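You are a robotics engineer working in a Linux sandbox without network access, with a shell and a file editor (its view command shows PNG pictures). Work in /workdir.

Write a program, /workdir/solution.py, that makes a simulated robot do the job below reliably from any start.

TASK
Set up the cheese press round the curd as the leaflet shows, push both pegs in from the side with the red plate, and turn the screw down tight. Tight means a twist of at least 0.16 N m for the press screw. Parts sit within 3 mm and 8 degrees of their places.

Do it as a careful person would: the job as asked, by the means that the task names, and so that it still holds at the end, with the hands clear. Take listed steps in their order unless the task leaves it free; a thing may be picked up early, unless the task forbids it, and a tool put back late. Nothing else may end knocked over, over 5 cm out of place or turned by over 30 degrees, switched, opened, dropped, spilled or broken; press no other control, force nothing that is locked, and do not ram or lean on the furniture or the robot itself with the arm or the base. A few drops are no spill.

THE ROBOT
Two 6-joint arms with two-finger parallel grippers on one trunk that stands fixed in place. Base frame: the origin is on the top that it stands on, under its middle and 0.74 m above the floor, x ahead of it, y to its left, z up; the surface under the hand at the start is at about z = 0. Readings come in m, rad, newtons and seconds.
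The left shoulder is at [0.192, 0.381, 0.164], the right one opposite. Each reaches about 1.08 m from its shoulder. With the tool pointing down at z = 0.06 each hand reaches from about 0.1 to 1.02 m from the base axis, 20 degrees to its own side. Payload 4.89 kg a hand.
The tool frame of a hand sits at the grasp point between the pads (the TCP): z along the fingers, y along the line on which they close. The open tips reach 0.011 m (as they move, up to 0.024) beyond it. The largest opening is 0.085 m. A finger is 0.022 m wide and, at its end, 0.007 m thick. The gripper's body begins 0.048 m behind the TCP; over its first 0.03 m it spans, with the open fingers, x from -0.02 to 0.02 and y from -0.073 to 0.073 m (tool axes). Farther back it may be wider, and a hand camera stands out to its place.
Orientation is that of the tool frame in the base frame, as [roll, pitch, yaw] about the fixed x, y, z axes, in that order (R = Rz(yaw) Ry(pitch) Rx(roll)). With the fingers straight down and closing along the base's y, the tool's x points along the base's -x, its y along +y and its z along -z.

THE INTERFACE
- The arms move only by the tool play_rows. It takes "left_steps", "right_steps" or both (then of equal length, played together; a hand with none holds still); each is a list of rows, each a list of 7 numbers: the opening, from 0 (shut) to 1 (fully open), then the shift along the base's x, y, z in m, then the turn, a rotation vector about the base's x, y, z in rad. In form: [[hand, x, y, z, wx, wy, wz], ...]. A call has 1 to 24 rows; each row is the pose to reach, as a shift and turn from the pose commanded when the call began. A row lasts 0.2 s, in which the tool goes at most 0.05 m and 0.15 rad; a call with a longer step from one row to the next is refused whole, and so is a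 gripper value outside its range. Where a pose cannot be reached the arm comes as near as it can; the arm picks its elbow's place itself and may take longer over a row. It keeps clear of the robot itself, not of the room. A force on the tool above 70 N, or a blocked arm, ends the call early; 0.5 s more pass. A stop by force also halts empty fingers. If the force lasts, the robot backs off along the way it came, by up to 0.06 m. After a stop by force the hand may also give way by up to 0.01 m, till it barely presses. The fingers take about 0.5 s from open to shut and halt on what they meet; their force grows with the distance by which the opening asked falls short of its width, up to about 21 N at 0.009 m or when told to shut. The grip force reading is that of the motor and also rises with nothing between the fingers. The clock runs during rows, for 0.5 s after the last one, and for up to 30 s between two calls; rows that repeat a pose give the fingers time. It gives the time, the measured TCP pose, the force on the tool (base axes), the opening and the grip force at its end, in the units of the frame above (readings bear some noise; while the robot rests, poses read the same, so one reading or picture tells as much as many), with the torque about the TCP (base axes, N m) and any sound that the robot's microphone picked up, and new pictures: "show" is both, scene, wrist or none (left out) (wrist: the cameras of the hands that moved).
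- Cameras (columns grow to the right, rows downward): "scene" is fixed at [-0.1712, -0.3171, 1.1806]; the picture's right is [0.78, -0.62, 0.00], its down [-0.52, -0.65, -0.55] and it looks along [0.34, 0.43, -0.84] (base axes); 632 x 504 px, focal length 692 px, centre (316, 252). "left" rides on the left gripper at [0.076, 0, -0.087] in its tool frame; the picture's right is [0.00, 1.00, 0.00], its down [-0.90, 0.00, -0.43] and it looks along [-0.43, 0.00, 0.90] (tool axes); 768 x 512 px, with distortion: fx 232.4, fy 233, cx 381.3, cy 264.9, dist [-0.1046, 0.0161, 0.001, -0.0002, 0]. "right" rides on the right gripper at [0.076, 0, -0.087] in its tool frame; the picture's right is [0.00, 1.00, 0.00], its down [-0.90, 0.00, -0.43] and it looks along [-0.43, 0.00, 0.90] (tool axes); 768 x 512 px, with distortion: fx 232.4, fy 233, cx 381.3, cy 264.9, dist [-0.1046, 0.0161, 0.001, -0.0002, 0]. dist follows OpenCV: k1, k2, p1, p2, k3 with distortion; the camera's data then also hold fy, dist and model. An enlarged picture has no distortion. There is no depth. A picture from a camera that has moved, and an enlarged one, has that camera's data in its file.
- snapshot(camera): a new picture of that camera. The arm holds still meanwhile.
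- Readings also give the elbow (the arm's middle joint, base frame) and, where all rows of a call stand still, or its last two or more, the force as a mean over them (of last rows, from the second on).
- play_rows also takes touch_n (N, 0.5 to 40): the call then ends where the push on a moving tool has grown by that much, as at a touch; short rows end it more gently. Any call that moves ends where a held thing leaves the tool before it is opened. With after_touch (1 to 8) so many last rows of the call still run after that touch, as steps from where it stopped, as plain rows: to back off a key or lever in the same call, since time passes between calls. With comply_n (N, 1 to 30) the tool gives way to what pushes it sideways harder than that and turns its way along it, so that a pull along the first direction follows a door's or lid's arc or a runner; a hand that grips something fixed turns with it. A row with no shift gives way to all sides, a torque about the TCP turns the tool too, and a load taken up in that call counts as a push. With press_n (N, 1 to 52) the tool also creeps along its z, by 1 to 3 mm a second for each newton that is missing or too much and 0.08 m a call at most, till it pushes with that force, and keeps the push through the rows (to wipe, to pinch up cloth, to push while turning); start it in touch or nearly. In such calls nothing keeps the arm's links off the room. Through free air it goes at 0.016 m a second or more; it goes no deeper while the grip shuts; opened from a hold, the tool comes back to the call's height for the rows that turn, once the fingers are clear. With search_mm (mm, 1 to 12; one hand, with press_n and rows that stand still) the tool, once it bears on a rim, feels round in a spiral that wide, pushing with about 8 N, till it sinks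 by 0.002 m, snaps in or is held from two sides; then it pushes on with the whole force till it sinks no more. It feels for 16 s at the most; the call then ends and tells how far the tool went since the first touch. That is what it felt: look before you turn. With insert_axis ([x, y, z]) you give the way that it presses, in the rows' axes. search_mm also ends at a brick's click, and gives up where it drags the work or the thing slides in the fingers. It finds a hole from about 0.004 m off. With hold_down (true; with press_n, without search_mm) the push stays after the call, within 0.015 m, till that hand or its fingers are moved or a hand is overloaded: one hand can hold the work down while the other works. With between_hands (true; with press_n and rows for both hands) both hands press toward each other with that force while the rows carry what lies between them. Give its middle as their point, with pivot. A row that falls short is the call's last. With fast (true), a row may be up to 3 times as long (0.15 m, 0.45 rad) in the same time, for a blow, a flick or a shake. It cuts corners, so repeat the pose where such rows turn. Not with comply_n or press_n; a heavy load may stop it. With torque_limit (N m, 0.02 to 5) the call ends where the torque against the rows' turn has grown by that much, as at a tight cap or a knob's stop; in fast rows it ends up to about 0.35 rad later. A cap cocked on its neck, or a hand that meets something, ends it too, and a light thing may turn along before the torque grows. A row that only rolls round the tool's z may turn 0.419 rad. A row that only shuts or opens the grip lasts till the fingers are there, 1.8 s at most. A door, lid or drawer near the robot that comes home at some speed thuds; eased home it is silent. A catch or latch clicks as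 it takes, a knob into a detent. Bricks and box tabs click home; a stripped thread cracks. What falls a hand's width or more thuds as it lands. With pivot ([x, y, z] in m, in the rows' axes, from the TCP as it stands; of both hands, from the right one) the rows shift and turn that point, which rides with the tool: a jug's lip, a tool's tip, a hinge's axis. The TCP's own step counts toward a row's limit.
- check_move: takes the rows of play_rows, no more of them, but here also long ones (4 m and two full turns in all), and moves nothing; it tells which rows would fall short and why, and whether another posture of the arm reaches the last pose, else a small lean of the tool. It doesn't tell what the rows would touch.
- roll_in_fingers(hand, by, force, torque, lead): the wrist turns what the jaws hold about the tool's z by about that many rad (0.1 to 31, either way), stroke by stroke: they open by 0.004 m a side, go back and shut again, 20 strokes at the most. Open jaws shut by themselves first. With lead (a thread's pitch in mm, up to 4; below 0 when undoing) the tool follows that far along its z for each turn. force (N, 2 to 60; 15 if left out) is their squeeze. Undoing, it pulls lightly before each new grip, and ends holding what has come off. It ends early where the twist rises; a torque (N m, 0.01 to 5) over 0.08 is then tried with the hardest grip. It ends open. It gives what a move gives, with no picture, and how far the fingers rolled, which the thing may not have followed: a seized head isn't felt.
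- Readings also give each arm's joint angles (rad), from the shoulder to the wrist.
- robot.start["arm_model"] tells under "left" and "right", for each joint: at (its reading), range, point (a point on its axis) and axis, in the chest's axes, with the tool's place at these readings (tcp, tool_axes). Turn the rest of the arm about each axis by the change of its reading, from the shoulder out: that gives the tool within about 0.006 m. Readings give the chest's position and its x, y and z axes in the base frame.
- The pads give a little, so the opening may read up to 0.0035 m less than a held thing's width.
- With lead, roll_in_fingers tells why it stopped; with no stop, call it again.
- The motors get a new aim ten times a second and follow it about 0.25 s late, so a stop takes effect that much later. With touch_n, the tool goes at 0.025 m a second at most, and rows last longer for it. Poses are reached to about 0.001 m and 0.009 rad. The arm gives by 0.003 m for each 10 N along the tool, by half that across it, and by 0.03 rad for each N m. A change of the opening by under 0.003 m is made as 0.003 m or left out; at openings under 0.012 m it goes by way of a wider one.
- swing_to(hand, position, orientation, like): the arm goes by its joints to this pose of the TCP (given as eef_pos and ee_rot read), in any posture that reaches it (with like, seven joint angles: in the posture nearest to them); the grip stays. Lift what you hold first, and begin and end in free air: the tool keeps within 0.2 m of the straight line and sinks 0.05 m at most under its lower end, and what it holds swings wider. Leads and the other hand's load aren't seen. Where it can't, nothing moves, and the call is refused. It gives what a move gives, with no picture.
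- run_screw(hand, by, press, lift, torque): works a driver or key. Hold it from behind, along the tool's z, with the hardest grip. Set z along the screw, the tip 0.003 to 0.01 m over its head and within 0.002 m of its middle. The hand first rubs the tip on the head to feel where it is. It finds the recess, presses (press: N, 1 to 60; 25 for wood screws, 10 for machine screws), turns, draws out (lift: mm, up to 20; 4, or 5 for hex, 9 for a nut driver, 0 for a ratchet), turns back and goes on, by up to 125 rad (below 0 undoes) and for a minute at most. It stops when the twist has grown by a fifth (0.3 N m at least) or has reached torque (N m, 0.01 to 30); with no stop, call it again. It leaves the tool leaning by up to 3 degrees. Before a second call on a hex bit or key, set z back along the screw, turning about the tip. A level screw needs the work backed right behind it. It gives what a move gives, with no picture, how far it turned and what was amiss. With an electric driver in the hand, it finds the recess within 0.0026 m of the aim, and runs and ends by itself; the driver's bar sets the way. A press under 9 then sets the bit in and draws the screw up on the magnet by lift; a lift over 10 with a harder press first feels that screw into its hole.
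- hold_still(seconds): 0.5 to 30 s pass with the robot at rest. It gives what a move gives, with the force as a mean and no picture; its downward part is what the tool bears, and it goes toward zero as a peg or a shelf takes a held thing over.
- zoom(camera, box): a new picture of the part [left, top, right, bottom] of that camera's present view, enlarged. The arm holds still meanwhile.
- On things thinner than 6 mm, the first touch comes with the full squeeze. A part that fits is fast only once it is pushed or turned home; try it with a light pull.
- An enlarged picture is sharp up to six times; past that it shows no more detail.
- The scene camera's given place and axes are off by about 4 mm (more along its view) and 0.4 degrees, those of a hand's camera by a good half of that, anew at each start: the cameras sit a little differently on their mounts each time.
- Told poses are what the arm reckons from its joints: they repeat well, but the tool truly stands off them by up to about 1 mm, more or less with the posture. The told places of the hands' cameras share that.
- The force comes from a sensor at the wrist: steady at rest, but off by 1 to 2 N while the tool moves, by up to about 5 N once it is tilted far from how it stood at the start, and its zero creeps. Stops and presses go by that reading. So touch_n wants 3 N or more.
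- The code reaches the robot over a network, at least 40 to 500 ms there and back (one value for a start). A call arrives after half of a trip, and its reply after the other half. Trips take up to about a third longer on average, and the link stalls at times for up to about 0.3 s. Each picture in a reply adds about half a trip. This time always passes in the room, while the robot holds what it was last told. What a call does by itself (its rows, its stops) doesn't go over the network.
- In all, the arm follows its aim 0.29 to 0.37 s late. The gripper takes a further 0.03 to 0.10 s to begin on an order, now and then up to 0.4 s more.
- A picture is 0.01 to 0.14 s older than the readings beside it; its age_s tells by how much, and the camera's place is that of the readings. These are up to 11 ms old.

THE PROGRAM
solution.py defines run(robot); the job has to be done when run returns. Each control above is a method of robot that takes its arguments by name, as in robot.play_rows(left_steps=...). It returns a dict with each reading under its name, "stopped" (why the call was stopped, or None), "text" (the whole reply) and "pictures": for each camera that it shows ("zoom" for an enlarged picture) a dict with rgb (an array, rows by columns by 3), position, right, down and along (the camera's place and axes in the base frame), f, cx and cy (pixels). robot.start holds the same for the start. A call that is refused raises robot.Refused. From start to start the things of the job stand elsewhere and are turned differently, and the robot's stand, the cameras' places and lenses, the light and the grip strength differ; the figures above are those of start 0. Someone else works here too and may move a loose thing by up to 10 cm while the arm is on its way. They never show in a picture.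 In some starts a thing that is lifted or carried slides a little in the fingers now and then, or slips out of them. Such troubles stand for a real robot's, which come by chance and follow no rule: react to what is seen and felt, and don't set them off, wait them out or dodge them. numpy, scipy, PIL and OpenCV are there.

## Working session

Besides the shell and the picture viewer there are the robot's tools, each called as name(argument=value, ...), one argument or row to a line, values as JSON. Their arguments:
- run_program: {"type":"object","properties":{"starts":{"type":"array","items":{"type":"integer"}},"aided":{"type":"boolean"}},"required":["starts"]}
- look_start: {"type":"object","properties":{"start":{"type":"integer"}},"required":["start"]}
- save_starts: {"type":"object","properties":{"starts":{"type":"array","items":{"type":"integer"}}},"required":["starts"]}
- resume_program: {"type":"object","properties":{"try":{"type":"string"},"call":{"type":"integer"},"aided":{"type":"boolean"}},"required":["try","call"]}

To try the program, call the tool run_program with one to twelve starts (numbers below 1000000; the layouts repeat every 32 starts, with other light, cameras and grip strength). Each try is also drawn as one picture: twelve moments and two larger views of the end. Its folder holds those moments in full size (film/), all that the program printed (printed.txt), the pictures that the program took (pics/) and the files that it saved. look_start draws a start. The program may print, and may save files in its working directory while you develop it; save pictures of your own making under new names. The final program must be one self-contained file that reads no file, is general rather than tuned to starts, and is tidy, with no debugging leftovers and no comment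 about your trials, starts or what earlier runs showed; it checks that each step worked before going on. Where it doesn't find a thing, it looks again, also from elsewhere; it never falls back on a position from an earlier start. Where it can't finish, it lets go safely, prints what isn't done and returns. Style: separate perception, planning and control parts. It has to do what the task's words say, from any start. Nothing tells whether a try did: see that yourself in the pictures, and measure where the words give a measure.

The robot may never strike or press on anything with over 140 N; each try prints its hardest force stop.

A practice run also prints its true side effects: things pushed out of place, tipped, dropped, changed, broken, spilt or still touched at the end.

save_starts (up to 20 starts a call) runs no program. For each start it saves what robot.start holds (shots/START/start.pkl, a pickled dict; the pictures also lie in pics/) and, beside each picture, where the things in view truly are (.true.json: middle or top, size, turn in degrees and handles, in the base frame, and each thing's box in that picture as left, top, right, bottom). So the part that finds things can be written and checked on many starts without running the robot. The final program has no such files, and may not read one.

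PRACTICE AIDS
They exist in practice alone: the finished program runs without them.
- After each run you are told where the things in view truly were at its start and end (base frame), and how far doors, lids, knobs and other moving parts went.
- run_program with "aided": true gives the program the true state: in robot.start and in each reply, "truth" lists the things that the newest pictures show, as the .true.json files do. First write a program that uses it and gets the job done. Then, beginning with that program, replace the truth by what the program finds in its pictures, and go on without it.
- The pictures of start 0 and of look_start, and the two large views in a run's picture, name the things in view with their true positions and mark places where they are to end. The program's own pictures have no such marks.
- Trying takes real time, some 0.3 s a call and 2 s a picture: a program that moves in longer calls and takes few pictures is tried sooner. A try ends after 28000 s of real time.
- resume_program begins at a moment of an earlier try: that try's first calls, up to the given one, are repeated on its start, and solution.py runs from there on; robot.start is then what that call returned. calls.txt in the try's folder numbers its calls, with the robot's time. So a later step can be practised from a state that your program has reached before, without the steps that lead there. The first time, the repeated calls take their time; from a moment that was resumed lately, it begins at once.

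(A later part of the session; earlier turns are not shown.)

```bash
cd /workdir; cat src/60_arm.py; cat src/70_looking.py
```

```text
# ======================================================================================
# Control: the arms
# ======================================================================================


class Trouble(Exception):
    """A step did not go as planned; `where` is the spot that wants a new look."""

    def __init__(self, what, where=None):
        super().__init__(what)
        self.where = where


class OutOfReach(Trouble):
    """The robot would not take an arm where it was asked to go."""


class Slipped(Trouble):
    """A part has left the hand."""


class Unfinished(Exception):
    """The job can't be brought to its end."""


class Arm:
    """One arm with its gripper and camera. `aim` is the pose that its last command leads to."""

    # Angles of the first joint that take the arm out of the other one's way, the best first.
    PARKING = (-1.0, -1.3, -0.7, -0.4, -0.1, 0.2, 0.6)
    PARKING_FAR_OUT = (-2.15, -1.9, -1.6, -1.3, 0.3, 0.6)

    def __init__(self, rig, name):
        self.rig, self.name = rig, name
        self.kinematics = Kinematics(rig.state["arm_model"][name], rig.state["chest position"])
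        self.camera = Camera(rig.state["pictures"][name])
        self.aim, self.opening = self.tool, FULL_GAP
        self.load, self.first_hold = None, None
        self.planned_parking, self.missed = None, []

    def reading(self, what):
        return np.array(self.rig.state[f"{self.name}_{what}"], float)

    @property
    def tool(self):
        return pose(Rotation.from_euler("xyz", self.reading("ee_rot")).as_matrix(), self.reading("eef_pos"))

    @property
    def joints(self):
        limits = self.kinematics.limits
        return np.clip(self.reading("joint angles")[Kinematics.JOINTS], limits[:, 0] + 1e-3, limits[:, 1] - 1e-3)

    @property
    def gap(self):
        return float(self.reading("finger_gap"))

    @property
    def other(self):
        return next(arm for arm in self.rig.arms if arm is not self)

    def capsules(self, q=None):
        """The links and the hand's bulk as capsules."""
        q = self.joints if q is None else q
        T = self.kinematics.forward(q)
        hand = [((0, 0, -0.15), (0, 0, -0.1), 0.043), ((0, -0.045, -0.07), (0, 0.045, -0.07), 0.03),
                ((0, -0.04, -0.01), (0, 0.04, -0.01), 0.03), ((-0.04, 0, -0.1), (0.085, 0, -0.1), 0.028)]
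        rods = arm_capsules(self.kinematics, q) + [(apply(T, a), apply(T, b), r) for a, b, r in hand]
        return [Capsule(*rod, OTHER_BERTH) for rod in rods]

    def mover(self, gap, load, ignore=()):
        """This arm in the scene, with the other one where it stands or is about to be parked."""
        return Mover(self.rig.scene, self.kinematics, gap, load, ignore, self.other.capsules(self.other.planned_parking))

    def play(self, poses, **options):
        """One call through these poses; gives why it stopped, or None."""
        rows = [[min(max(self.opening / FULL_GAP, 0.0), 1.0), *(T[:3, 3] - self.aim[:3, 3]), *rotvec_between(self.aim, T)]
                for T in poses]
        settles = len(poses) > 1 and poses[-1] is poses[-2] and distance(self.aim, poses[-1]) > 1.5 * MM
        stopped = self.rig.call("play_rows", **{f"{self.name}_steps": np.array(rows).tolist()}, **options)["stopped"]
        if not stopped and not close_to(self.tool, poses[-1], 0.012, 0.1):
            stopped = "fell short"
        self.aim = self.tool if stopped else blend(poses[-1], self.tool, 0.6 * settles)
        return stopped

    def follow(self, legs, speed=1.0, **options):
        """Goes along legs of closely spaced poses, pausing at their ends; tells whether a touch ended it."""
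        rows, last = [], self.aim
        for leg in legs:
            poses = [T for A, B in zip([last] + list(leg), leg) for T in line(A, B, 0.005 * speed, 0.02 * speed)]
            for T, after in zip(poses, poses[1:]):
                if (distance(last, after) > 0.044 * speed
                        or np.linalg.norm(rotvec_between(last, after)) > 0.135 * min(2 * speed, 1)):
                    rows.append(T)
                    last = T
            last = poses[-1]
            rows += [last, last]
        while rows:
            count = next(n for n in range(min(len(rows), 24), 0, -1)
                         if all(np.linalg.norm(rotvec_between(self.aim, T)) < 2.8 for T in rows[:n]))
            way, rows = [self.aim] + rows[:count], rows[count:]
            stopped = self.play(way[1:], **options)
            unsteady = stopped and "left the tool" in stopped
            if unsteady:
                self.grip(self.opening)
            if self.load and self.gap < 2 * MM:
                raise self.lost()
            if stopped and "as much as was asked" in stopped:
                return True
            if unsteady:
                raise Trouble(f"the {self.name} hand's grip was unsteady")
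            if stopped:
                where = self.tool[:3, 3]
                self.retrace(way)
                if stopped == "fell short":
                    raise OutOfReach(f"the {self.name} arm could not go all the way")
                raise Trouble(f"the {self.name} arm was stopped: {stopped}", where)
        return False

    def retrace(self, way):
        """Goes a few centimetres back along a way on which the arm was stopped."""
        way = way[:1] + [T for A, B in zip(way, way[1:]) for T in line(A, B, 0.01, 0.05)]
        reached = int(np.argmin([distance(T, self.aim) + 0.1 * np.linalg.norm(rotvec_between(T, self.aim)) for T in way]))
        back = way[max(reached - 5, 0):reached + 1][::-1]
        self.play((line(self.aim, back[0], 0.02, 0.1) + back[1:])[:24])

    def go(self, T, speed=1.0, **options):
        return self.follow([[T]], speed, **options)

    def lost(self):
        """Notes that the load has left the hand."""
        thing, where = self.load.thing, apply(self.tool @ self.load.T, self.load.thing.body.middle)
        thing.held, self.load = False, None
        return Slipped(f"the {thing.kind} slipped out of the {self.name} hand", where)

    def grip(self, opening):
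        """Sets the opening and waits for the fingers; a soft thing that gives way may end a call early."""
        self.opening = opening
        for _ in range(3):
            if not self.play([self.aim] * 3):
                break

    def route_to(self, T):
        q, mover = self.kinematics.solve(T), self.mover(self.gap, self.load)
        return mover.route(self.joints, q) if mover.room(q)[0] > -2 * MM else None

    def travel(self, T, speed=1.0):
        """Goes to a pose by a free route; tells whether it got there."""
        legs = self.route_to(T)
        if legs is not None:
            legs = [list(self.kinematics.chain(leg)["tool"][1:]) for leg in legs] or [[T]]
            with suppress(OutOfReach):
                self.follow(legs[:-1] + [legs[-1][:-1] + [T]], speed)
                return True
        return False

    def move_to(self, T, speed=1.0):
        if not self.travel(T, speed):
            raise OutOfReach(f"the {self.name} arm found no free route")

    @contextmanager
    def heading_for(self, T):
        """If within this the arm does not get where it should, the pose is noted as one to avoid."""
        try:
            yield
        except OutOfReach:
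            self.missed.append(T)
            raise

    def withdraw(self):
        """Backs the hand out of a tight spot, the way that gains most room without touching anything."""
        ways = [Z, -self.aim[:3, 2]] + ([(self.aim @ self.load.T)[:3, 2]] if self.load and self.load.thing.kind == "peg" else [])
        lines = slide(np.array([self.aim] * len(ways)), np.array(ways), np.linspace(0, STANDOFF, 11))
        rooms = self.mover(self.gap, self.load).room(self.kinematics.solve(lines.reshape(-1, 4, 4))).reshape(len(ways), -1)
        merit = np.where(np.cumprod(rooms > min(rooms[0, 0], 0) - 2.5 * MM, 1), np.minimum(rooms, 0.02), -1.0)
        merit += 0.05 * np.minimum(rooms.min(1, keepdims=True), 0)
        way, step = np.unravel_index(np.argmax(merit), merit.shape)
        if step:
            with suppress(OutOfReach):
                self.go(lines[way, step], 0.12, touch_n=10)

    def raised_at(self, pans):
        """A raised posture at the first of these pans to which the arm can swing, or None: a standing post may bar its shoulder."""
        mover = Mover(self.rig.scene, self.kinematics, self.gap, self.load)
        for pan, (far, high) in itertools.product(pans, ((0.33, 0.42), (0.2, 0.45))):
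            q = self.kinematics.from_polar(np.array([[pan, far, high, 0, 0, 0]]))[0]
            if mover.room(q)[0] > SCANT and mover.route(self.joints, q, (SCANT,), thorough=False) is not None:
                return q
        return None

    def can_face(self, spot):
        x, y, _ = (spot - self.kinematics.base) * self.kinematics.mirror
        return self.raised_at([np.arctan2(y, x) - 0.2]) is not None

    def parking(self, pans=PARKING):
        """The best posture out of the way that this arm can get to."""
        q = self.raised_at(pans)
        return self.joints if q is None else q

    def park(self, q=None):
        """Makes way for the other arm; tells whether it could."""
        q = self.parking() if q is None else q
        return np.abs(q - self.joints).max() < 0.03 or self.travel(self.kinematics.forward(q))

    def view(self, picture):
        screens = [(capsule, np.eye(4)) for capsule in self.rig.scene.stand]
        for arm in self.rig.arms:
            capsules = arm.capsules()
            screens += [(capsule, np.eye(4)) for capsule in (capsules[:4] if arm is self else capsules[:8] + capsules[10:])]
            screens.append((gripper_body(round(arm.gap / MM)), arm.tool))
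        return View(picture, self.camera, self.tool @ CAMERA_MOUNT, {arm.name: arm.tool for arm in self.rig.arms}, screens)

    def look(self, points=None, margin=0.008):
        """A view from the hand's camera: enlarged round the points, or else of all that lies clear of the fingers."""
        if points is not None:
            points = np.vstack([points + s * margin * axis for axis in np.eye(3) for s in (-1, 1)])
            points = apply(inverse(self.tool @ CAMERA_MOUNT), points)
        picture = self.rig.robot.zoom(camera=self.name, box=self.camera.box_round(points))["pictures"]["zoom"]
        if points is None:
            self.camera.learn_table(picture["rgb"])
        return self.view(picture)


class Rig:
    """The robot: its latest readings, both arms and the scene before it."""

    def __init__(self, robot):
        self.robot, self.state = robot, dict(robot.start)
        self.arms = [Arm(self, name) for name in ("left", "right")]
        self.scene = Scene([arm.kinematics.base for arm in self.arms])

    @property
    def ready_arms(self):
        """The arms whose cameras are calibrated, if there are any."""
        return [arm for arm in self.arms if arm.camera.calibrated] or self.arms

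    def call(self, control, **arguments):
        try:
            reply = getattr(self.robot, control)(**arguments)
        except self.robot.Refused as refusal:
            raise Trouble(f"a move was refused: {refusal}") from refusal
        self.state.update(reply)
        return reply

    @contextmanager
    def arms_parked(self, pans):
        """Within this, each arm is planned as if the other one had made way."""
        for arm, q in [(arm, arm.parking(pans)) for arm in self.arms]:
            arm.planned_parking = q
        try:
            yield
        finally:
            for arm in self.arms:
                arm.planned_parking = None
# ======================================================================================
# Control: moving the cameras to look
# ======================================================================================

# Postures from which an arm's camera covers its half of the table: pan, the wrist's reach, and the hand's pitch.
SURVEY = ((0.85, 0.27, 0.0), (0.5, 0.38, 0.1), (0.15, 0.44, 0.15), (0.15, 0.2, 0.0), (-0.45, 0.4, 0.15),
          (-0.75, 0.17, 0.0), (-1.35, 0.24, 0.0))
SECOND_SURVEY = ((0.7, 0.4, 0.3), (0.55, 0.15, -0.3), (0.3, 0.3, -0.4), (-0.15, 0.42, -0.1), (-0.3, 0.25, -0.4),
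                 (-0.9, 0.35, -0.2), (-1.25, 0.17, -0.4))


def facing(direction, yaw):
    """The tool's orientation in which its camera sees along a direction, clear of the fingers."""
    return frame((0, 0, 0), direction, [np.cos(yaw), np.sin(yaw), 0]) @ turn(X, -0.33) @ inverse(CAMERA_MOUNT)


def travel_to_any(arm, tools):
    """Goes to the first of the poses that the arm can take with room to spare; tells whether there was one."""
    tools = np.array(tools)
    q = arm.kinematics.solve(tools)
    out_from_column = np.linalg.norm((arm.kinematics.chain(q)["knuckle"] - arm.kinematics.base)[:, :2], axis=1)
    easy = (arm.mover(arm.gap, arm.load).room(q) > 0.012) & (np.abs(q[:, 0]) < 1.7) & (out_from_column > 0.22)
    return any(arm.travel(T) for T in tools[easy][:3])


def go_to_viewpoint(arm, target, far, tilt, azimuth, yaw=0.0):
    """Goes to see a target from about this side; the angles count from the direction in which the arm reaches."""
    heading = np.arctan2(*(target - arm.kinematics.base)[1::-1])
    ahead, wanted = apply(turn(Z, heading), X), apply(turn(Z, heading + azimuth) @ turn(Y, tilt), Z)
    return travel_to_any(arm, [
        shift(target + (far + more) * unit(wanted + lean * ahead)) @ facing(-wanted - lean * ahead, heading - np.pi / 2 + yaw + twist)
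        for lean, more, twist in itertools.product((0, -0.4, 0.4, -0.8), (0, 0.07), (0, -0.6, 0.6, -1.3, 1.3))])


def look_at_shoulder(arm, pan):
    """Views of the table round the arm's column, where its shoulder will swing, taken with the first joint at `pan`."""
    kinematics, views = arm.kinematics, []
    for far in (0.42, 0.22):
        chain = {name: v[0] for name, v in kinematics.chain(kinematics.from_polar(np.array([[pan, far, 0.45, 0, 0, 0]]))).items()}
        sight = kinematics.base * [1, 1, 0] + 0.2 * chain["side"] + 0.08 * chain["link"] - chain["knuckle"]
        turns = [facing(sight, np.arctan2(chain["link"][1], chain["link"][0]) + yaw) for yaw in (-1.57, -0.8, -2.4)]
        if travel_to_any(arm, [pose(R[:3, :3], chain["knuckle"] + kinematics.hand * R[:3, 2]) for R in turns]):
            views.append(arm.look())
    return views


def survey_with(arm, postures):
    kinematics, views = arm.kinematics, []
    for pan, far, pitch in postures:
        if any(arm.travel(kinematics.forward(kinematics.from_polar(np.array([[pan, far + more, 0.42, 0, 0, pan]]))[0])
                          @ turn(Y, pitch - 1.5 * more)) for more in (0, 0.08, 0.16)):
            views.append(arm.look())
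    return views


def survey(rig, postures):
    """Views of the whole table."""
    views = []
    for arm in sorted(rig.arms, key=lambda arm: -arm.joints[0]):
        arm.other.park()
        views += survey_with(arm, postures[::1 if arm.joints[0] > -0.3 else -1])
    return views


def first_survey(rig):
    """Views of the whole table, taken so that no shoulder swings before standing posts have been looked for."""
    scene, views = rig.scene, [arm.look() for arm in rig.arms]
    pans = {arm: arm.joints[0] for arm in rig.arms}
    early = views + [view for arm in rig.arms for view in look_at_shoulder(arm, pans[arm])]
    scene.find(scene.of_kind("post"), early, 0.45)
    for arm in sorted(rig.arms, key=lambda arm: -pans[arm]):
        arm.other.park()
        for pan in np.arange(pans[arm] + 0.7, 0.6, 0.7):
            early += look_at_shoulder(arm, pan)
            scene.find(scene.of_kind("post"), early, 0.45)
        views += survey_with(arm, SURVEY)
    return views


def look_round(rig, spot, radius=0.2):
    """Views of a spot and what lies round it, from several sides."""
    spot, views = np.array([*spot[:2], min(spot[2], 0.1)]), []
    points = spot + radius * np.array([X, -X, Y, -Y])
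    for arm in sorted(rig.arms, key=lambda arm: abs(np.linalg.norm(spot - arm.kinematics.base) - 0.45) - arm.camera.calibrated):
        if len(views) < 3:
            arm.other.park()
            for tilt, azimuth in ((0.5, 1.6), (0.0, 0.0), (0.5, -1.6), (0.45, np.pi)):
                if go_to_viewpoint(arm, spot, 0.38, tilt, azimuth):
                    views.append(arm.look(points))
    return views


def look_again(rig, spot):
    """Brings the scene up to date round a spot, and over the whole table if a part is then missing."""
    scene = rig.scene
    views = look_round(rig, spot)
    scene.review(views, np.maximum(spot - [0.3, 0.3, 1], scene.LOW), np.minimum(spot + [0.3, 0.3, 1], scene.HIGH))
    if scene.missing():
        search_table(rig, views)


def search_table(rig, views):
    """Looks over the whole table, twice if need be, for what is missing; `views` are still valid ones."""
    for postures in (SURVEY, SECOND_SURVEY):
        views = views + survey(rig, postures)
        rig.scene.review(views)
        if not rig.scene.missing():
            break
    rig.scene.map_rest(views)


def calibrate(arm):
    """Finds how the arm's camera truly sits, from views of its finger pads and of the base; gives those of the base."""
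    scene = arm.rig.scene
    if not arm.can_face(scene.base.middle):
        return []
    arm.other.park()
    arm.grip(FULL_GAP)
    for _ in range(2):
        views = []
        for far, tilt, azimuth, yaw in ((0.27, 0.05, 0, 1.5), (0.3, 0.55, -1.6, 0), (0.3, 0.55, 1.6, 0), (0.27, 0.05, 0, -1.5)):
            if go_to_viewpoint(arm, scene.base.middle, far, tilt, azimuth, yaw):
                views.append(arm.look(scene.base.corners, 0.012))
        pads = arm.look(corners_of(OPEN_PADS, arm.tool), 0.003)
        pads.screens = []
        if len(views) < 2 or scene.calibrate(arm.camera, arm.name, views + [pads]):
            return views
        look_again(arm.rig, scene.base.middle)
    return []


def find_red_plate(rig):
    """Looks at the base's long sides till it is plain which of them bears the red plate."""
    scene, views = rig.scene, []
    for tilt, arm in itertools.product((0.8, 0.45), sorted(rig.arms, key=lambda arm: -arm.joints[0])):
        arm.other.park()
        reach = scene.base.middle - arm.kinematics.base
        for side in (-1, 1):
            outward = side * scene.base.T[:3, 1]
            azimuth = np.arctan2(np.cross(reach, outward)[2], reach @ outward)
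            if go_to_viewpoint(arm, scene.base.middle, 0.3, tilt, azimuth):
                views.append(arm.look(scene.base.corners, 0.012))
        if views and scene.refit(scene.base, views, 0.003) < SURE:
            raise Trouble("the base is not where it was seen", scene.base.middle)
        if scene.face_base(views):
            return
    raise Trouble("the red plate was not seen on the base", scene.base.middle)


def explore(rig):
    """Finds the kit and all else on the table, and calibrates the cameras."""
    scene, views = rig.scene, first_survey(rig)
    scene.take_stock(views)
    if scene.missing():
        views += survey(rig, SECOND_SURVEY)
        scene.take_stock(views)
    if scene.base.T is None:
        raise Unfinished("the base was not found")
    scene.face_base(views)
    if not scene.face_base([view for arm in sorted(rig.arms, key=lambda arm: -arm.joints[0]) for view in calibrate(arm)]):
        find_red_plate(rig)
    for thing in scene.known([scene.base]):
        scene.refit(thing, nearest_views(views, thing.kind, thing.T, scene.scenery([thing])), 0.004)
```

```bash
cd /workdir; cat src/50_kinematics.py src/52_routes.py src/54_grasps.py
```

```text
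# ======================================================================================
# Planning: kinematics
# ======================================================================================


class Kinematics:
    """Closed-form kinematics of one arm; the left arm is the mirror image of the right."""

    JOINTS = [0, 1, 3, 4, 5, 6]

    def __init__(self, model, chest):
        point = np.array(model["point"])[self.JOINTS] + chest
        axis = np.array(model["axis"])[self.JOINTS]
        self.mirror = np.array([1.0, np.sign(axis[0, 2]), 1.0])
        self.limits = np.array(model["range"])[self.JOINTS] + [0.04, -0.04]
        self.base = point[0]
        across = axis[1] * self.mirror[1]
        self.shoulder_offset, self.elbow_offset, _, self.wrist_offset = (point[1:5] - self.base) @ across
        self.upper_arm = np.linalg.norm(np.cross(point[2] - point[1], across))
        self.forearm = np.linalg.norm(np.cross(point[3] - point[2], across))
        self.wrist = abs((point[5] - point[4]) @ axis[4])
        self.hand = abs((np.array(model["tcp"]) + chest - point[4]) @ axis[5])

    def chain(self, q):
        """For rows of joint angles: named points and directions of the arm, and the tool's poses."""
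        q = np.atleast_2d(q)
        cos, sin = (lambda a: np.cos(a)[:, None]), (lambda a: np.sin(a)[:, None])
        out, side = cos(q[:, 0]) * X + sin(q[:, 0]) * Y, cos(q[:, 0]) * Y - sin(q[:, 0]) * X
        pitch, lean = q[:, 1] + q[:, 2] - q[:, 3], q[:, 4] - np.pi / 2
        link = cos(pitch) * out - sin(pitch) * Z
        tool_z = -cos(lean) * (sin(pitch) * out + cos(pitch) * Z) - sin(lean) * side
        tool_x = -cos(q[:, 5]) * link - sin(q[:, 5]) * np.cross(tool_z, link)
        elbow = self.upper_arm * (sin(q[:, 1]) * out + cos(q[:, 1]) * Z)
        wrist = elbow + self.forearm * (sin(q[:, 1] + q[:, 2]) * out + cos(q[:, 1] + q[:, 2]) * Z)
        knuckle = wrist + self.wrist_offset * side + self.wrist * link
        side, link, tool_z, tool_x, elbow, wrist, knuckle = (
            v * self.mirror for v in (side, link, tool_z, tool_x, elbow, wrist, knuckle))
        T = np.tile(np.eye(4), (len(q), 1, 1))
        T[:, :3] = np.stack([tool_x, np.cross(tool_z, tool_x), tool_z, self.base + knuckle + self.hand * tool_z], -1)
        return dict(side=side, link=link, elbow=self.base + elbow, wrist=self.base + wrist,
                    knuckle=self.base + knuckle, tool=T)

    def forward(self, q):
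        return self.chain(q)["tool"][0]

    def solve(self, poses):
        """Joint angles, elbow up, for one or more tool poses; NaN where there are none."""
        T = np.reshape(poses, (-1, 4, 4))
        tool_x, tool_z = T[:, :3, 0] * self.mirror, T[:, :3, 2] * self.mirror
        knuckle = (T[:, :3, 3] - self.base) * self.mirror - self.hand * tool_z
        dot = lambda a, b: np.sum(a * b, -1)
        with np.errstate(invalid="ignore", divide="ignore"):
            pan = wrap(np.arctan2(knuckle[:, 1], knuckle[:, 0])
                       - np.arcsin(self.wrist_offset / np.hypot(knuckle[:, 0], knuckle[:, 1])))
            out = np.outer(np.cos(pan), X) + np.outer(np.sin(pan), Y)
            lean = np.arcsin(np.clip(-dot(tool_z, np.cross(Z, out)), -1, 1))
            pitch = np.arctan2(-dot(tool_z, out), -tool_z[:, 2])
            link = np.cos(pitch)[:, None] * out - np.outer(np.sin(pitch), Z)
            wrist = knuckle - self.wrist * link
            roll = np.arctan2(-dot(tool_x, np.cross(tool_z, link)), -dot(tool_x, link))
        q = self.from_polar(np.column_stack([pan, dot(wrist, out), wrist[:, 2], pitch, lean, roll]))
        return q if np.ndim(poses) == 3 else q[0]

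    def to_polar(self, q):
        """A posture as pan, the wrist's reach and height, and the hand's pitch, lean and roll."""
        lengths, angles = np.array([self.upper_arm, self.forearm]), np.array([q[1], q[1] + q[2]])
        return np.array([q[0], lengths @ np.sin(angles), lengths @ np.cos(angles), q[1] + q[2] - q[3],
                         q[4] - np.pi / 2, q[5]])

    def from_polar(self, rows):
        pan, far, high, pitch, lean, roll = rows.T
        with np.errstate(invalid="ignore"):
            elbow = np.arccos((far ** 2 + high ** 2 - self.upper_arm ** 2 - self.forearm ** 2)
                              / (2 * self.upper_arm * self.forearm))
            shoulder = np.arctan2(far, high) - np.arctan2(self.forearm * np.sin(elbow),
                                                          self.upper_arm + self.forearm * np.cos(elbow))
            q = np.column_stack([pan, shoulder, elbow, shoulder + elbow - pitch, lean + np.pi / 2, roll])
            allowed = np.all((q > self.limits[:, 0]) & (q < self.limits[:, 1]), 1) & (np.abs(pan) < 2.2)
            regular = (elbow > 0.3) & (elbow < 2.76) & (np.abs(lean) < 1.25) & (far + self.wrist * np.cos(pitch) > 0.09)
        q[~(allowed & regular)] = np.nan
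        return q

    def sweep(self, a, b):
        """Closely spaced joint angles from one polar posture to another."""
        travel = np.abs(b - a) @ [max(a[1], b[1]) + 0.2, 1, 1, 0.35, 0.35, 0.12]
        return self.from_polar(a + np.linspace(0, 1, int(travel / 0.012) + 2)[:, None] * (b - a))
# ======================================================================================
# Planning: clearance and routes
# ======================================================================================

Load = namedtuple("Load", "thing T")

# With less room than this, a pose or route is a last resort.
SCANT = 0.003


def within_berth(free, berth):
    """The room beside a part of the robot; all the berth counts as scant room, for the arm may well be let in there."""
    over, band = free - LEAST_BERTH + SCANT, berth - LEAST_BERTH + SCANT
    return over - np.clip(over, 0, band) * (1 - SCANT / band)


@lru_cache(None)
def load_spheres(kind):
    points = BODIES[kind].skin(7 * MM)[0]
    points = points[np.linspace(0, len(points) - 1, min(len(points), 140)).astype(int)]
    return np.column_stack([points, np.zeros(len(points)), np.full(len(points), 0.5 * MM)])


class Mover:
    """One arm with a given opening and load, checked against the scene."""

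    LINK_SPHERES = (4, 12, 4, 12, 5, 4, 4)
    LINK_MARGINS = np.repeat([0.004, 0.01, 0.012, 0.012, 0.012, 0.012, 0.012], LINK_SPHERES)

    def __init__(self, scene, kinematics, gap, load=None, ignore=(), others=()):
        self.scene, self.kinematics, self.others = scene, kinematics, list(others)
        self.ignore = set(ignore) | ({load.thing} if load else set())
        self.hand = hand_spheres(round(gap / MM))
        self.robot_spheres = sum(self.LINK_SPHERES) + len(self.hand)
        if load:
            carried = load_spheres(load.thing.kind)
            self.hand = np.vstack([self.hand, np.column_stack([apply(load.T, carried[:, :3]), carried[:, 3:]])])

    def spheres(self, q):
        """Centres (pose, sphere, 3), radii and margins of the spheres that stand for arm, hand and load."""
        centres, radii = [], []
        for (start, end, radius), n in zip(arm_capsules(self.kinematics, q), self.LINK_SPHERES):
            centres.append(start[:, None] + np.linspace(0, 1, n)[:, None] * (end - start)[:, None])
            radii += [radius] * n
        tool = self.kinematics.chain(q)["tool"]
        centres.append(np.einsum("nij,sj->nsi", tool[:, :3, :3], self.hand[:, :3]) + tool[:, None, :3, 3])
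        return (np.concatenate(centres, 1), np.append(radii, self.hand[:, 3]),
                np.append(self.LINK_MARGINS, self.hand[:, 4]))

    def room(self, q, floor=1.0):
        """For rows of joint angles: the room left beyond the margins; that over the table counts `floor` times."""
        q = np.atleast_2d(q)
        room = np.full(len(q), -1.0)
        usable = ~np.isnan(q).any(1)
        if not usable.any():
            return room
        centres, radii, margins = self.spheres(q[usable])
        needed = radii + margins
        free = self.scene.distance(centres, needed + 0.03, self.ignore) - needed
        free = np.minimum(free, floor * (centres[..., 2] - needed))
        links = np.cumsum(self.LINK_SPHERES)
        robot = np.arange(len(radii)) < self.robot_spheres

        def beside(spheres, gaps, berth):
            free[:, spheres] = np.minimum(free[:, spheres], within_berth(
                gaps - needed[spheres], np.where(robot[spheres], berth, LEAST_BERTH)))

        for capsule in self.scene.stand + self.others:
            spheres = slice(0 if capsule in self.others else links[2], None)
            beside(spheres, capsule.depth(centres[:, spheres]), capsule.berth)
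        inner, outer = slice(0, links[1]), slice(links[4], None)
        beside(outer, (np.linalg.norm(centres[:, outer, None] - centres[:, None, inner], axis=-1) - radii[inner]).min(2), OWN_BERTH)
        forearm, hand = slice(links[2], links[3]), slice(links[6], None)
        between = np.linalg.norm(centres[:, hand, None] - centres[:, None, forearm][:, :, 3::2], axis=-1)
        free[:, hand] = np.minimum(free[:, hand], between.min(2) - radii[links[2]] - needed[hand])
        room[usable] = free.min(1)
        return room

    def room_on(self, lines, leeway=0.0):
        """The least room on each line of tool poses; negative also where a joint would have to jump."""
        q = self.kinematics.solve(lines.reshape(-1, 4, 4)).reshape(*lines.shape[:2], 6)
        room = np.where(np.abs(np.diff(q, axis=1, prepend=q[:, :1])).max((1, 2)) < 0.5, 1.0, -1.0)
        for steps in (q[:, :1], q[:, 1:]):
            live = room >= 0
            if live.any() and steps.shape[1]:
                found = self.room(steps[live].reshape(-1, 6), 8).reshape(live.sum(), -1)
                room[live] = np.minimum(room[live], found.min(1) + leeway)
        return room

    def route(self, start, goal, spare=(0.02, 0.009, SCANT, 0.0), thorough=True):
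        """Legs (arrays of joint angles) that lead from one posture to another, low and with room to spare."""
        k = self.kinematics
        end_room = self.room([start, goal])

        def clear(legs, wanted):
            q = np.vstack(legs)
            if np.isnan(q).any():
                return False
            tool = k.chain(q)["tool"][:, :3, 3]
            limit = np.full(len(q), wanted)
            for end, room in zip((0, -1), end_room):
                away = np.linalg.norm(tool - tool[end], axis=1) + 0.1 * np.abs(q - q[end]).max(1)
                limit = np.minimum(limit, min(room, 0.004) - MM + 0.2 * np.maximum(away - 0.03, 0))
            return all((self.room(q[s]) >= limit[s]).all() for s in (slice(3, None, 6), slice(None)))

        def raised(c, high, far=None):
            c = c.copy()
            c[2] = max(c[2], high)
            c[1] = min(c[1] if far is None else far, np.sqrt(max(0.79 ** 2 - c[2] ** 2, 0)))
            return c

        def candidates(a, b):
            heights = min(a[2], b[2]) + np.array([0.04, 0.08, 0.12, 0.16, 0.2, 0.25, 0.3, 0.36])
            for high in heights:
                yield [a, raised(a, high), raised(b, high), b]
            for high, far in itertools.product(heights[1::2], (0.35, 0.5, 0.22)):
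                yield [a, raised(a, high), raised(a, high, far), raised(b, high, far), raised(b, high), b]
            rng = np.random.default_rng(0)
            for _ in range(40 * thorough):
                via = raised(a + rng.uniform(-0.2, 1.2, 6) * (b - a), rng.uniform(0.25, 0.5), rng.uniform(0.2, 0.6))
                yield [a, raised(a, a[2] + rng.uniform(0, 0.25)), via, raised(b, b[2] + rng.uniform(0, 0.25)), b]

        ends = k.to_polar(start), k.to_polar(goal)
        exits = [self.clear_above(end) for end in ends]
        for wanted in spare:
            for corners in itertools.chain([ends], candidates(*exits)):
                corners = [ends[0], *corners, ends[1]]
                legs = [k.sweep(c, d) for c, d in zip(corners, corners[1:]) if np.abs(c - d).max() > 1e-4]
                if not legs or clear(legs, wanted):
                    return legs
        return None

    def clear_above(self, polar):
        """A polar posture itself if the hand can rise from it, or else the nearest one beside it from which it can."""
        steps = [np.zeros(6)] + [size * np.array([pan, far, 0, 0, 0, 0]) for size in (0.04, 0.08, 0.14)
                                 for pan, far in ((0, 1), (0, -1), (2, 0), (-2, 0), (1.5, 1), (-1.5, 1), (1.5, -1), (-1.5, -1))]
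        least = min(self.room(self.kinematics.from_polar(polar[None]))[0], 0.004) - MM
        for step in steps:
            rise = np.array([0, 0, np.clip(0.35 - polar[2], 0, 0.16), 0, 0, 0])
            way = np.vstack([np.linspace(polar, polar + step, 6), np.linspace(polar + step, polar + step + rise, 7)])
            if self.room(self.kinematics.from_polar(way)).min() >= least:
                return polar + step
        return polar
# ======================================================================================
# Planning: grasps
# ======================================================================================

Grasp = namedtuple("Grasp", "T width gap cost")
Grasp.__doc__ = "The tool's pose in the part's frame, the width held, the gap on the way in, and a penalty."


def pinch(tip, approach, closing, width, cost):
    """Grasps with the finger tips at a point, with more or less play; lengths in millimetres."""
    T = frame(MM * np.asarray(tip, float) - finger_reach(width * MM) * approach, approach, np.cross(closing, approach))
    gaps = {min((width + 2 * play) * MM, FULL_GAP): extra for play, extra in ((2, 1.5), (3.5, 0.5), (9, 0.0))}
    return [Grasp(T, width * MM, gap, cost + extra) for gap, extra in gaps.items()]


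def leaning(lowest, depth, width, tilts, closing=Y, up=Z, offset=0.0, cost=0.0):
    """Grasps across the line along `up`, leaning from it by the given degrees; the pads stay above `lowest`.

    A positive lean brings the camera's side of the hand down."""
    across, found = np.cross(closing, up), []
    for tilt in np.radians(tilts):
        approach = np.sin(tilt) * across - np.cos(tilt) * up
        tip = (offset + depth * np.sin(tilt)) * across + (lowest + 11 * abs(np.sin(tilt))) * up
        found += pinch(tip, approach, closing, width, cost + abs(tilt))
    return found


def through(height, depth, width, tilts, cost):
    """Grasps across a round part, at any lean from its axis, whose pads are centred on the axis at a height."""
    approaches = [np.sin(tilt) * X - np.cos(tilt) * Z for tilt in np.radians(tilts)]
    return [grasp for approach in approaches for grasp in pinch(height * Z + depth * approach, approach, Y, width, cost)]


def both_ways(grasps):
    return grasps + [grasp._replace(T=grasp.T @ turn(Z, np.pi)) for grasp in grasps]


def grasp_catalogue(kind):
    slight, wide = (0, -20, 20), (0, -20, 20, -45, 45, -65, 65)
    if kind == "dish":
        wall = unit([0, 7.6, 22])
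        return both_ways([grasp for t in np.radians([0, -15, 15, -30, 30]) for grasp in pinch(
            np.array([0, 52.4, 11.5]) + 11 * abs(np.sin(t)) * wall, np.sin(t) * X - np.cos(t) * wall, np.cross(wall, X), 4.7, abs(t))])
    if kind == "drainer":
        return leaning(10, 4, 75.5, (0,)) + leaning(8.5, 4, 75.5, (-7, 7), cost=0.2) + leaning(7, 5, 75.5, (-15, 15, -30, 30), cost=0.6)
    if kind == "post":
        return [grasp for closing, tenon, shank in ((Y, 20, 30), (X, 18, 28)) for grasp in
                leaning(153, 18, tenon, slight + (-40, 40), closing)
                + leaning(104, 9, shank, (-45, 45, -60, 60, -80, 80), closing, cost=0.3)
                + leaning(76, 9, shank, (-60, 60, -80, 80), closing, cost=0.6)]
    if kind == "beam":
        return [grasp for lowest, offset in itertools.product((4, 13), (0, -35, 35)) for grasp in
                leaning(lowest, 8, 36, slight + (-40, 40), offset=offset, cost=abs(offset) / 70 + (lowest - 4) / 20)
                ] + leaning(24.3, 0, 28, (0,), cost=3.0) + both_ways(
                    [grasp for offset in (-40, 40) for grasp in pinch([offset, 1, 11.75], -Y, Z, 23.5, 3.0)])
    if kind == "peg":
        heads = [grasp for tilt, offset in ((0, 57), (-20, 55.5), (-40, 52), (20, 57), (40, 55)) for grasp in
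                 leaning(-5, 5, 15.6, (tilt,), X, Y, offset)]
        heads += leaning(-2, 5, 15.6, (0, -20), X, Y, 54, cost=1.5)
        heads += [grasp for offset in (30, 19) for grasp in leaning(-2.5, 3, 7.6, (0, -25, 25, -45, 45), X, Y, offset, cost=2.0)]
        level = rests_of(kind)[1][:3, :3]
        ends = [g._replace(T=shift(0, -3.6 * MM, PEG_LENGTH / 2) @ g.T) for g in leaning(
            -1.5, 0, PEG_LENGTH / MM, (0, -15, 15, -35, 35), level[1], level[2], cost=3.0)]
        return [g._replace(T=g.T @ turn(Z, np.pi)) for g in heads] + [g._replace(cost=g.cost + 0.8) for g in heads] + ends
    if kind == "screw":
        knobs = [grasp for tilt, cost in ((0, 0), (45, 0), (30, 0.3), (60, 0.2), (75, 0.4), (-75, 0.8))
                 for grasp in through(80, 8, 51.8, (tilt,), cost)]
        return knobs + both_ways(through(46.5, 7, 11.8, (90,), 1.0) + through(33, 5, 11.8, (90,), 1.4)
                                 + through(43, 4, 11.8, (120, 135), 1.8) + pinch([-12, 0, 79.6], X, Z, 17, 2.0))
    if kind == "curd":
        return [grasp for tilt in (0, -6, 6, -12, 12, -30) for grasp in leaning(15.5, 4, 56, (tilt,), cost=abs(tilt) / 10)
                ] + through(19, 8, 56, (-45, 45), 3.0)
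    if kind == "hoop":
        return leaning(24, 12, 66.8, wide)
    if kind == "follower":
        return leaning(13, 8, 22, wide) + both_ways(through(5, 9, 58.8, (85, 100, 160), 2.5))
    return leaning(5, 8, 39.6, wide) + through(11, 5, 39.6, (-135, 135), 2.0)


@lru_cache(None)
def grasps_for(kind):
    """The grasps in which nothing of the hand but its fingers touches the part, the plainest first."""
    def fits(grasp):
        spheres = hand_spheres(round(grasp.width / MM))
        spheres = spheres[spheres[:, 4] > 2 * MM]
        return (BODIES[kind].depth(apply(grasp.T, spheres[:, :3])) > spheres[:, 3] + 1.5 * MM).all()

    return sorted(filter(fits, grasp_catalogue(kind)), key=lambda grasp: grasp.cost)
```

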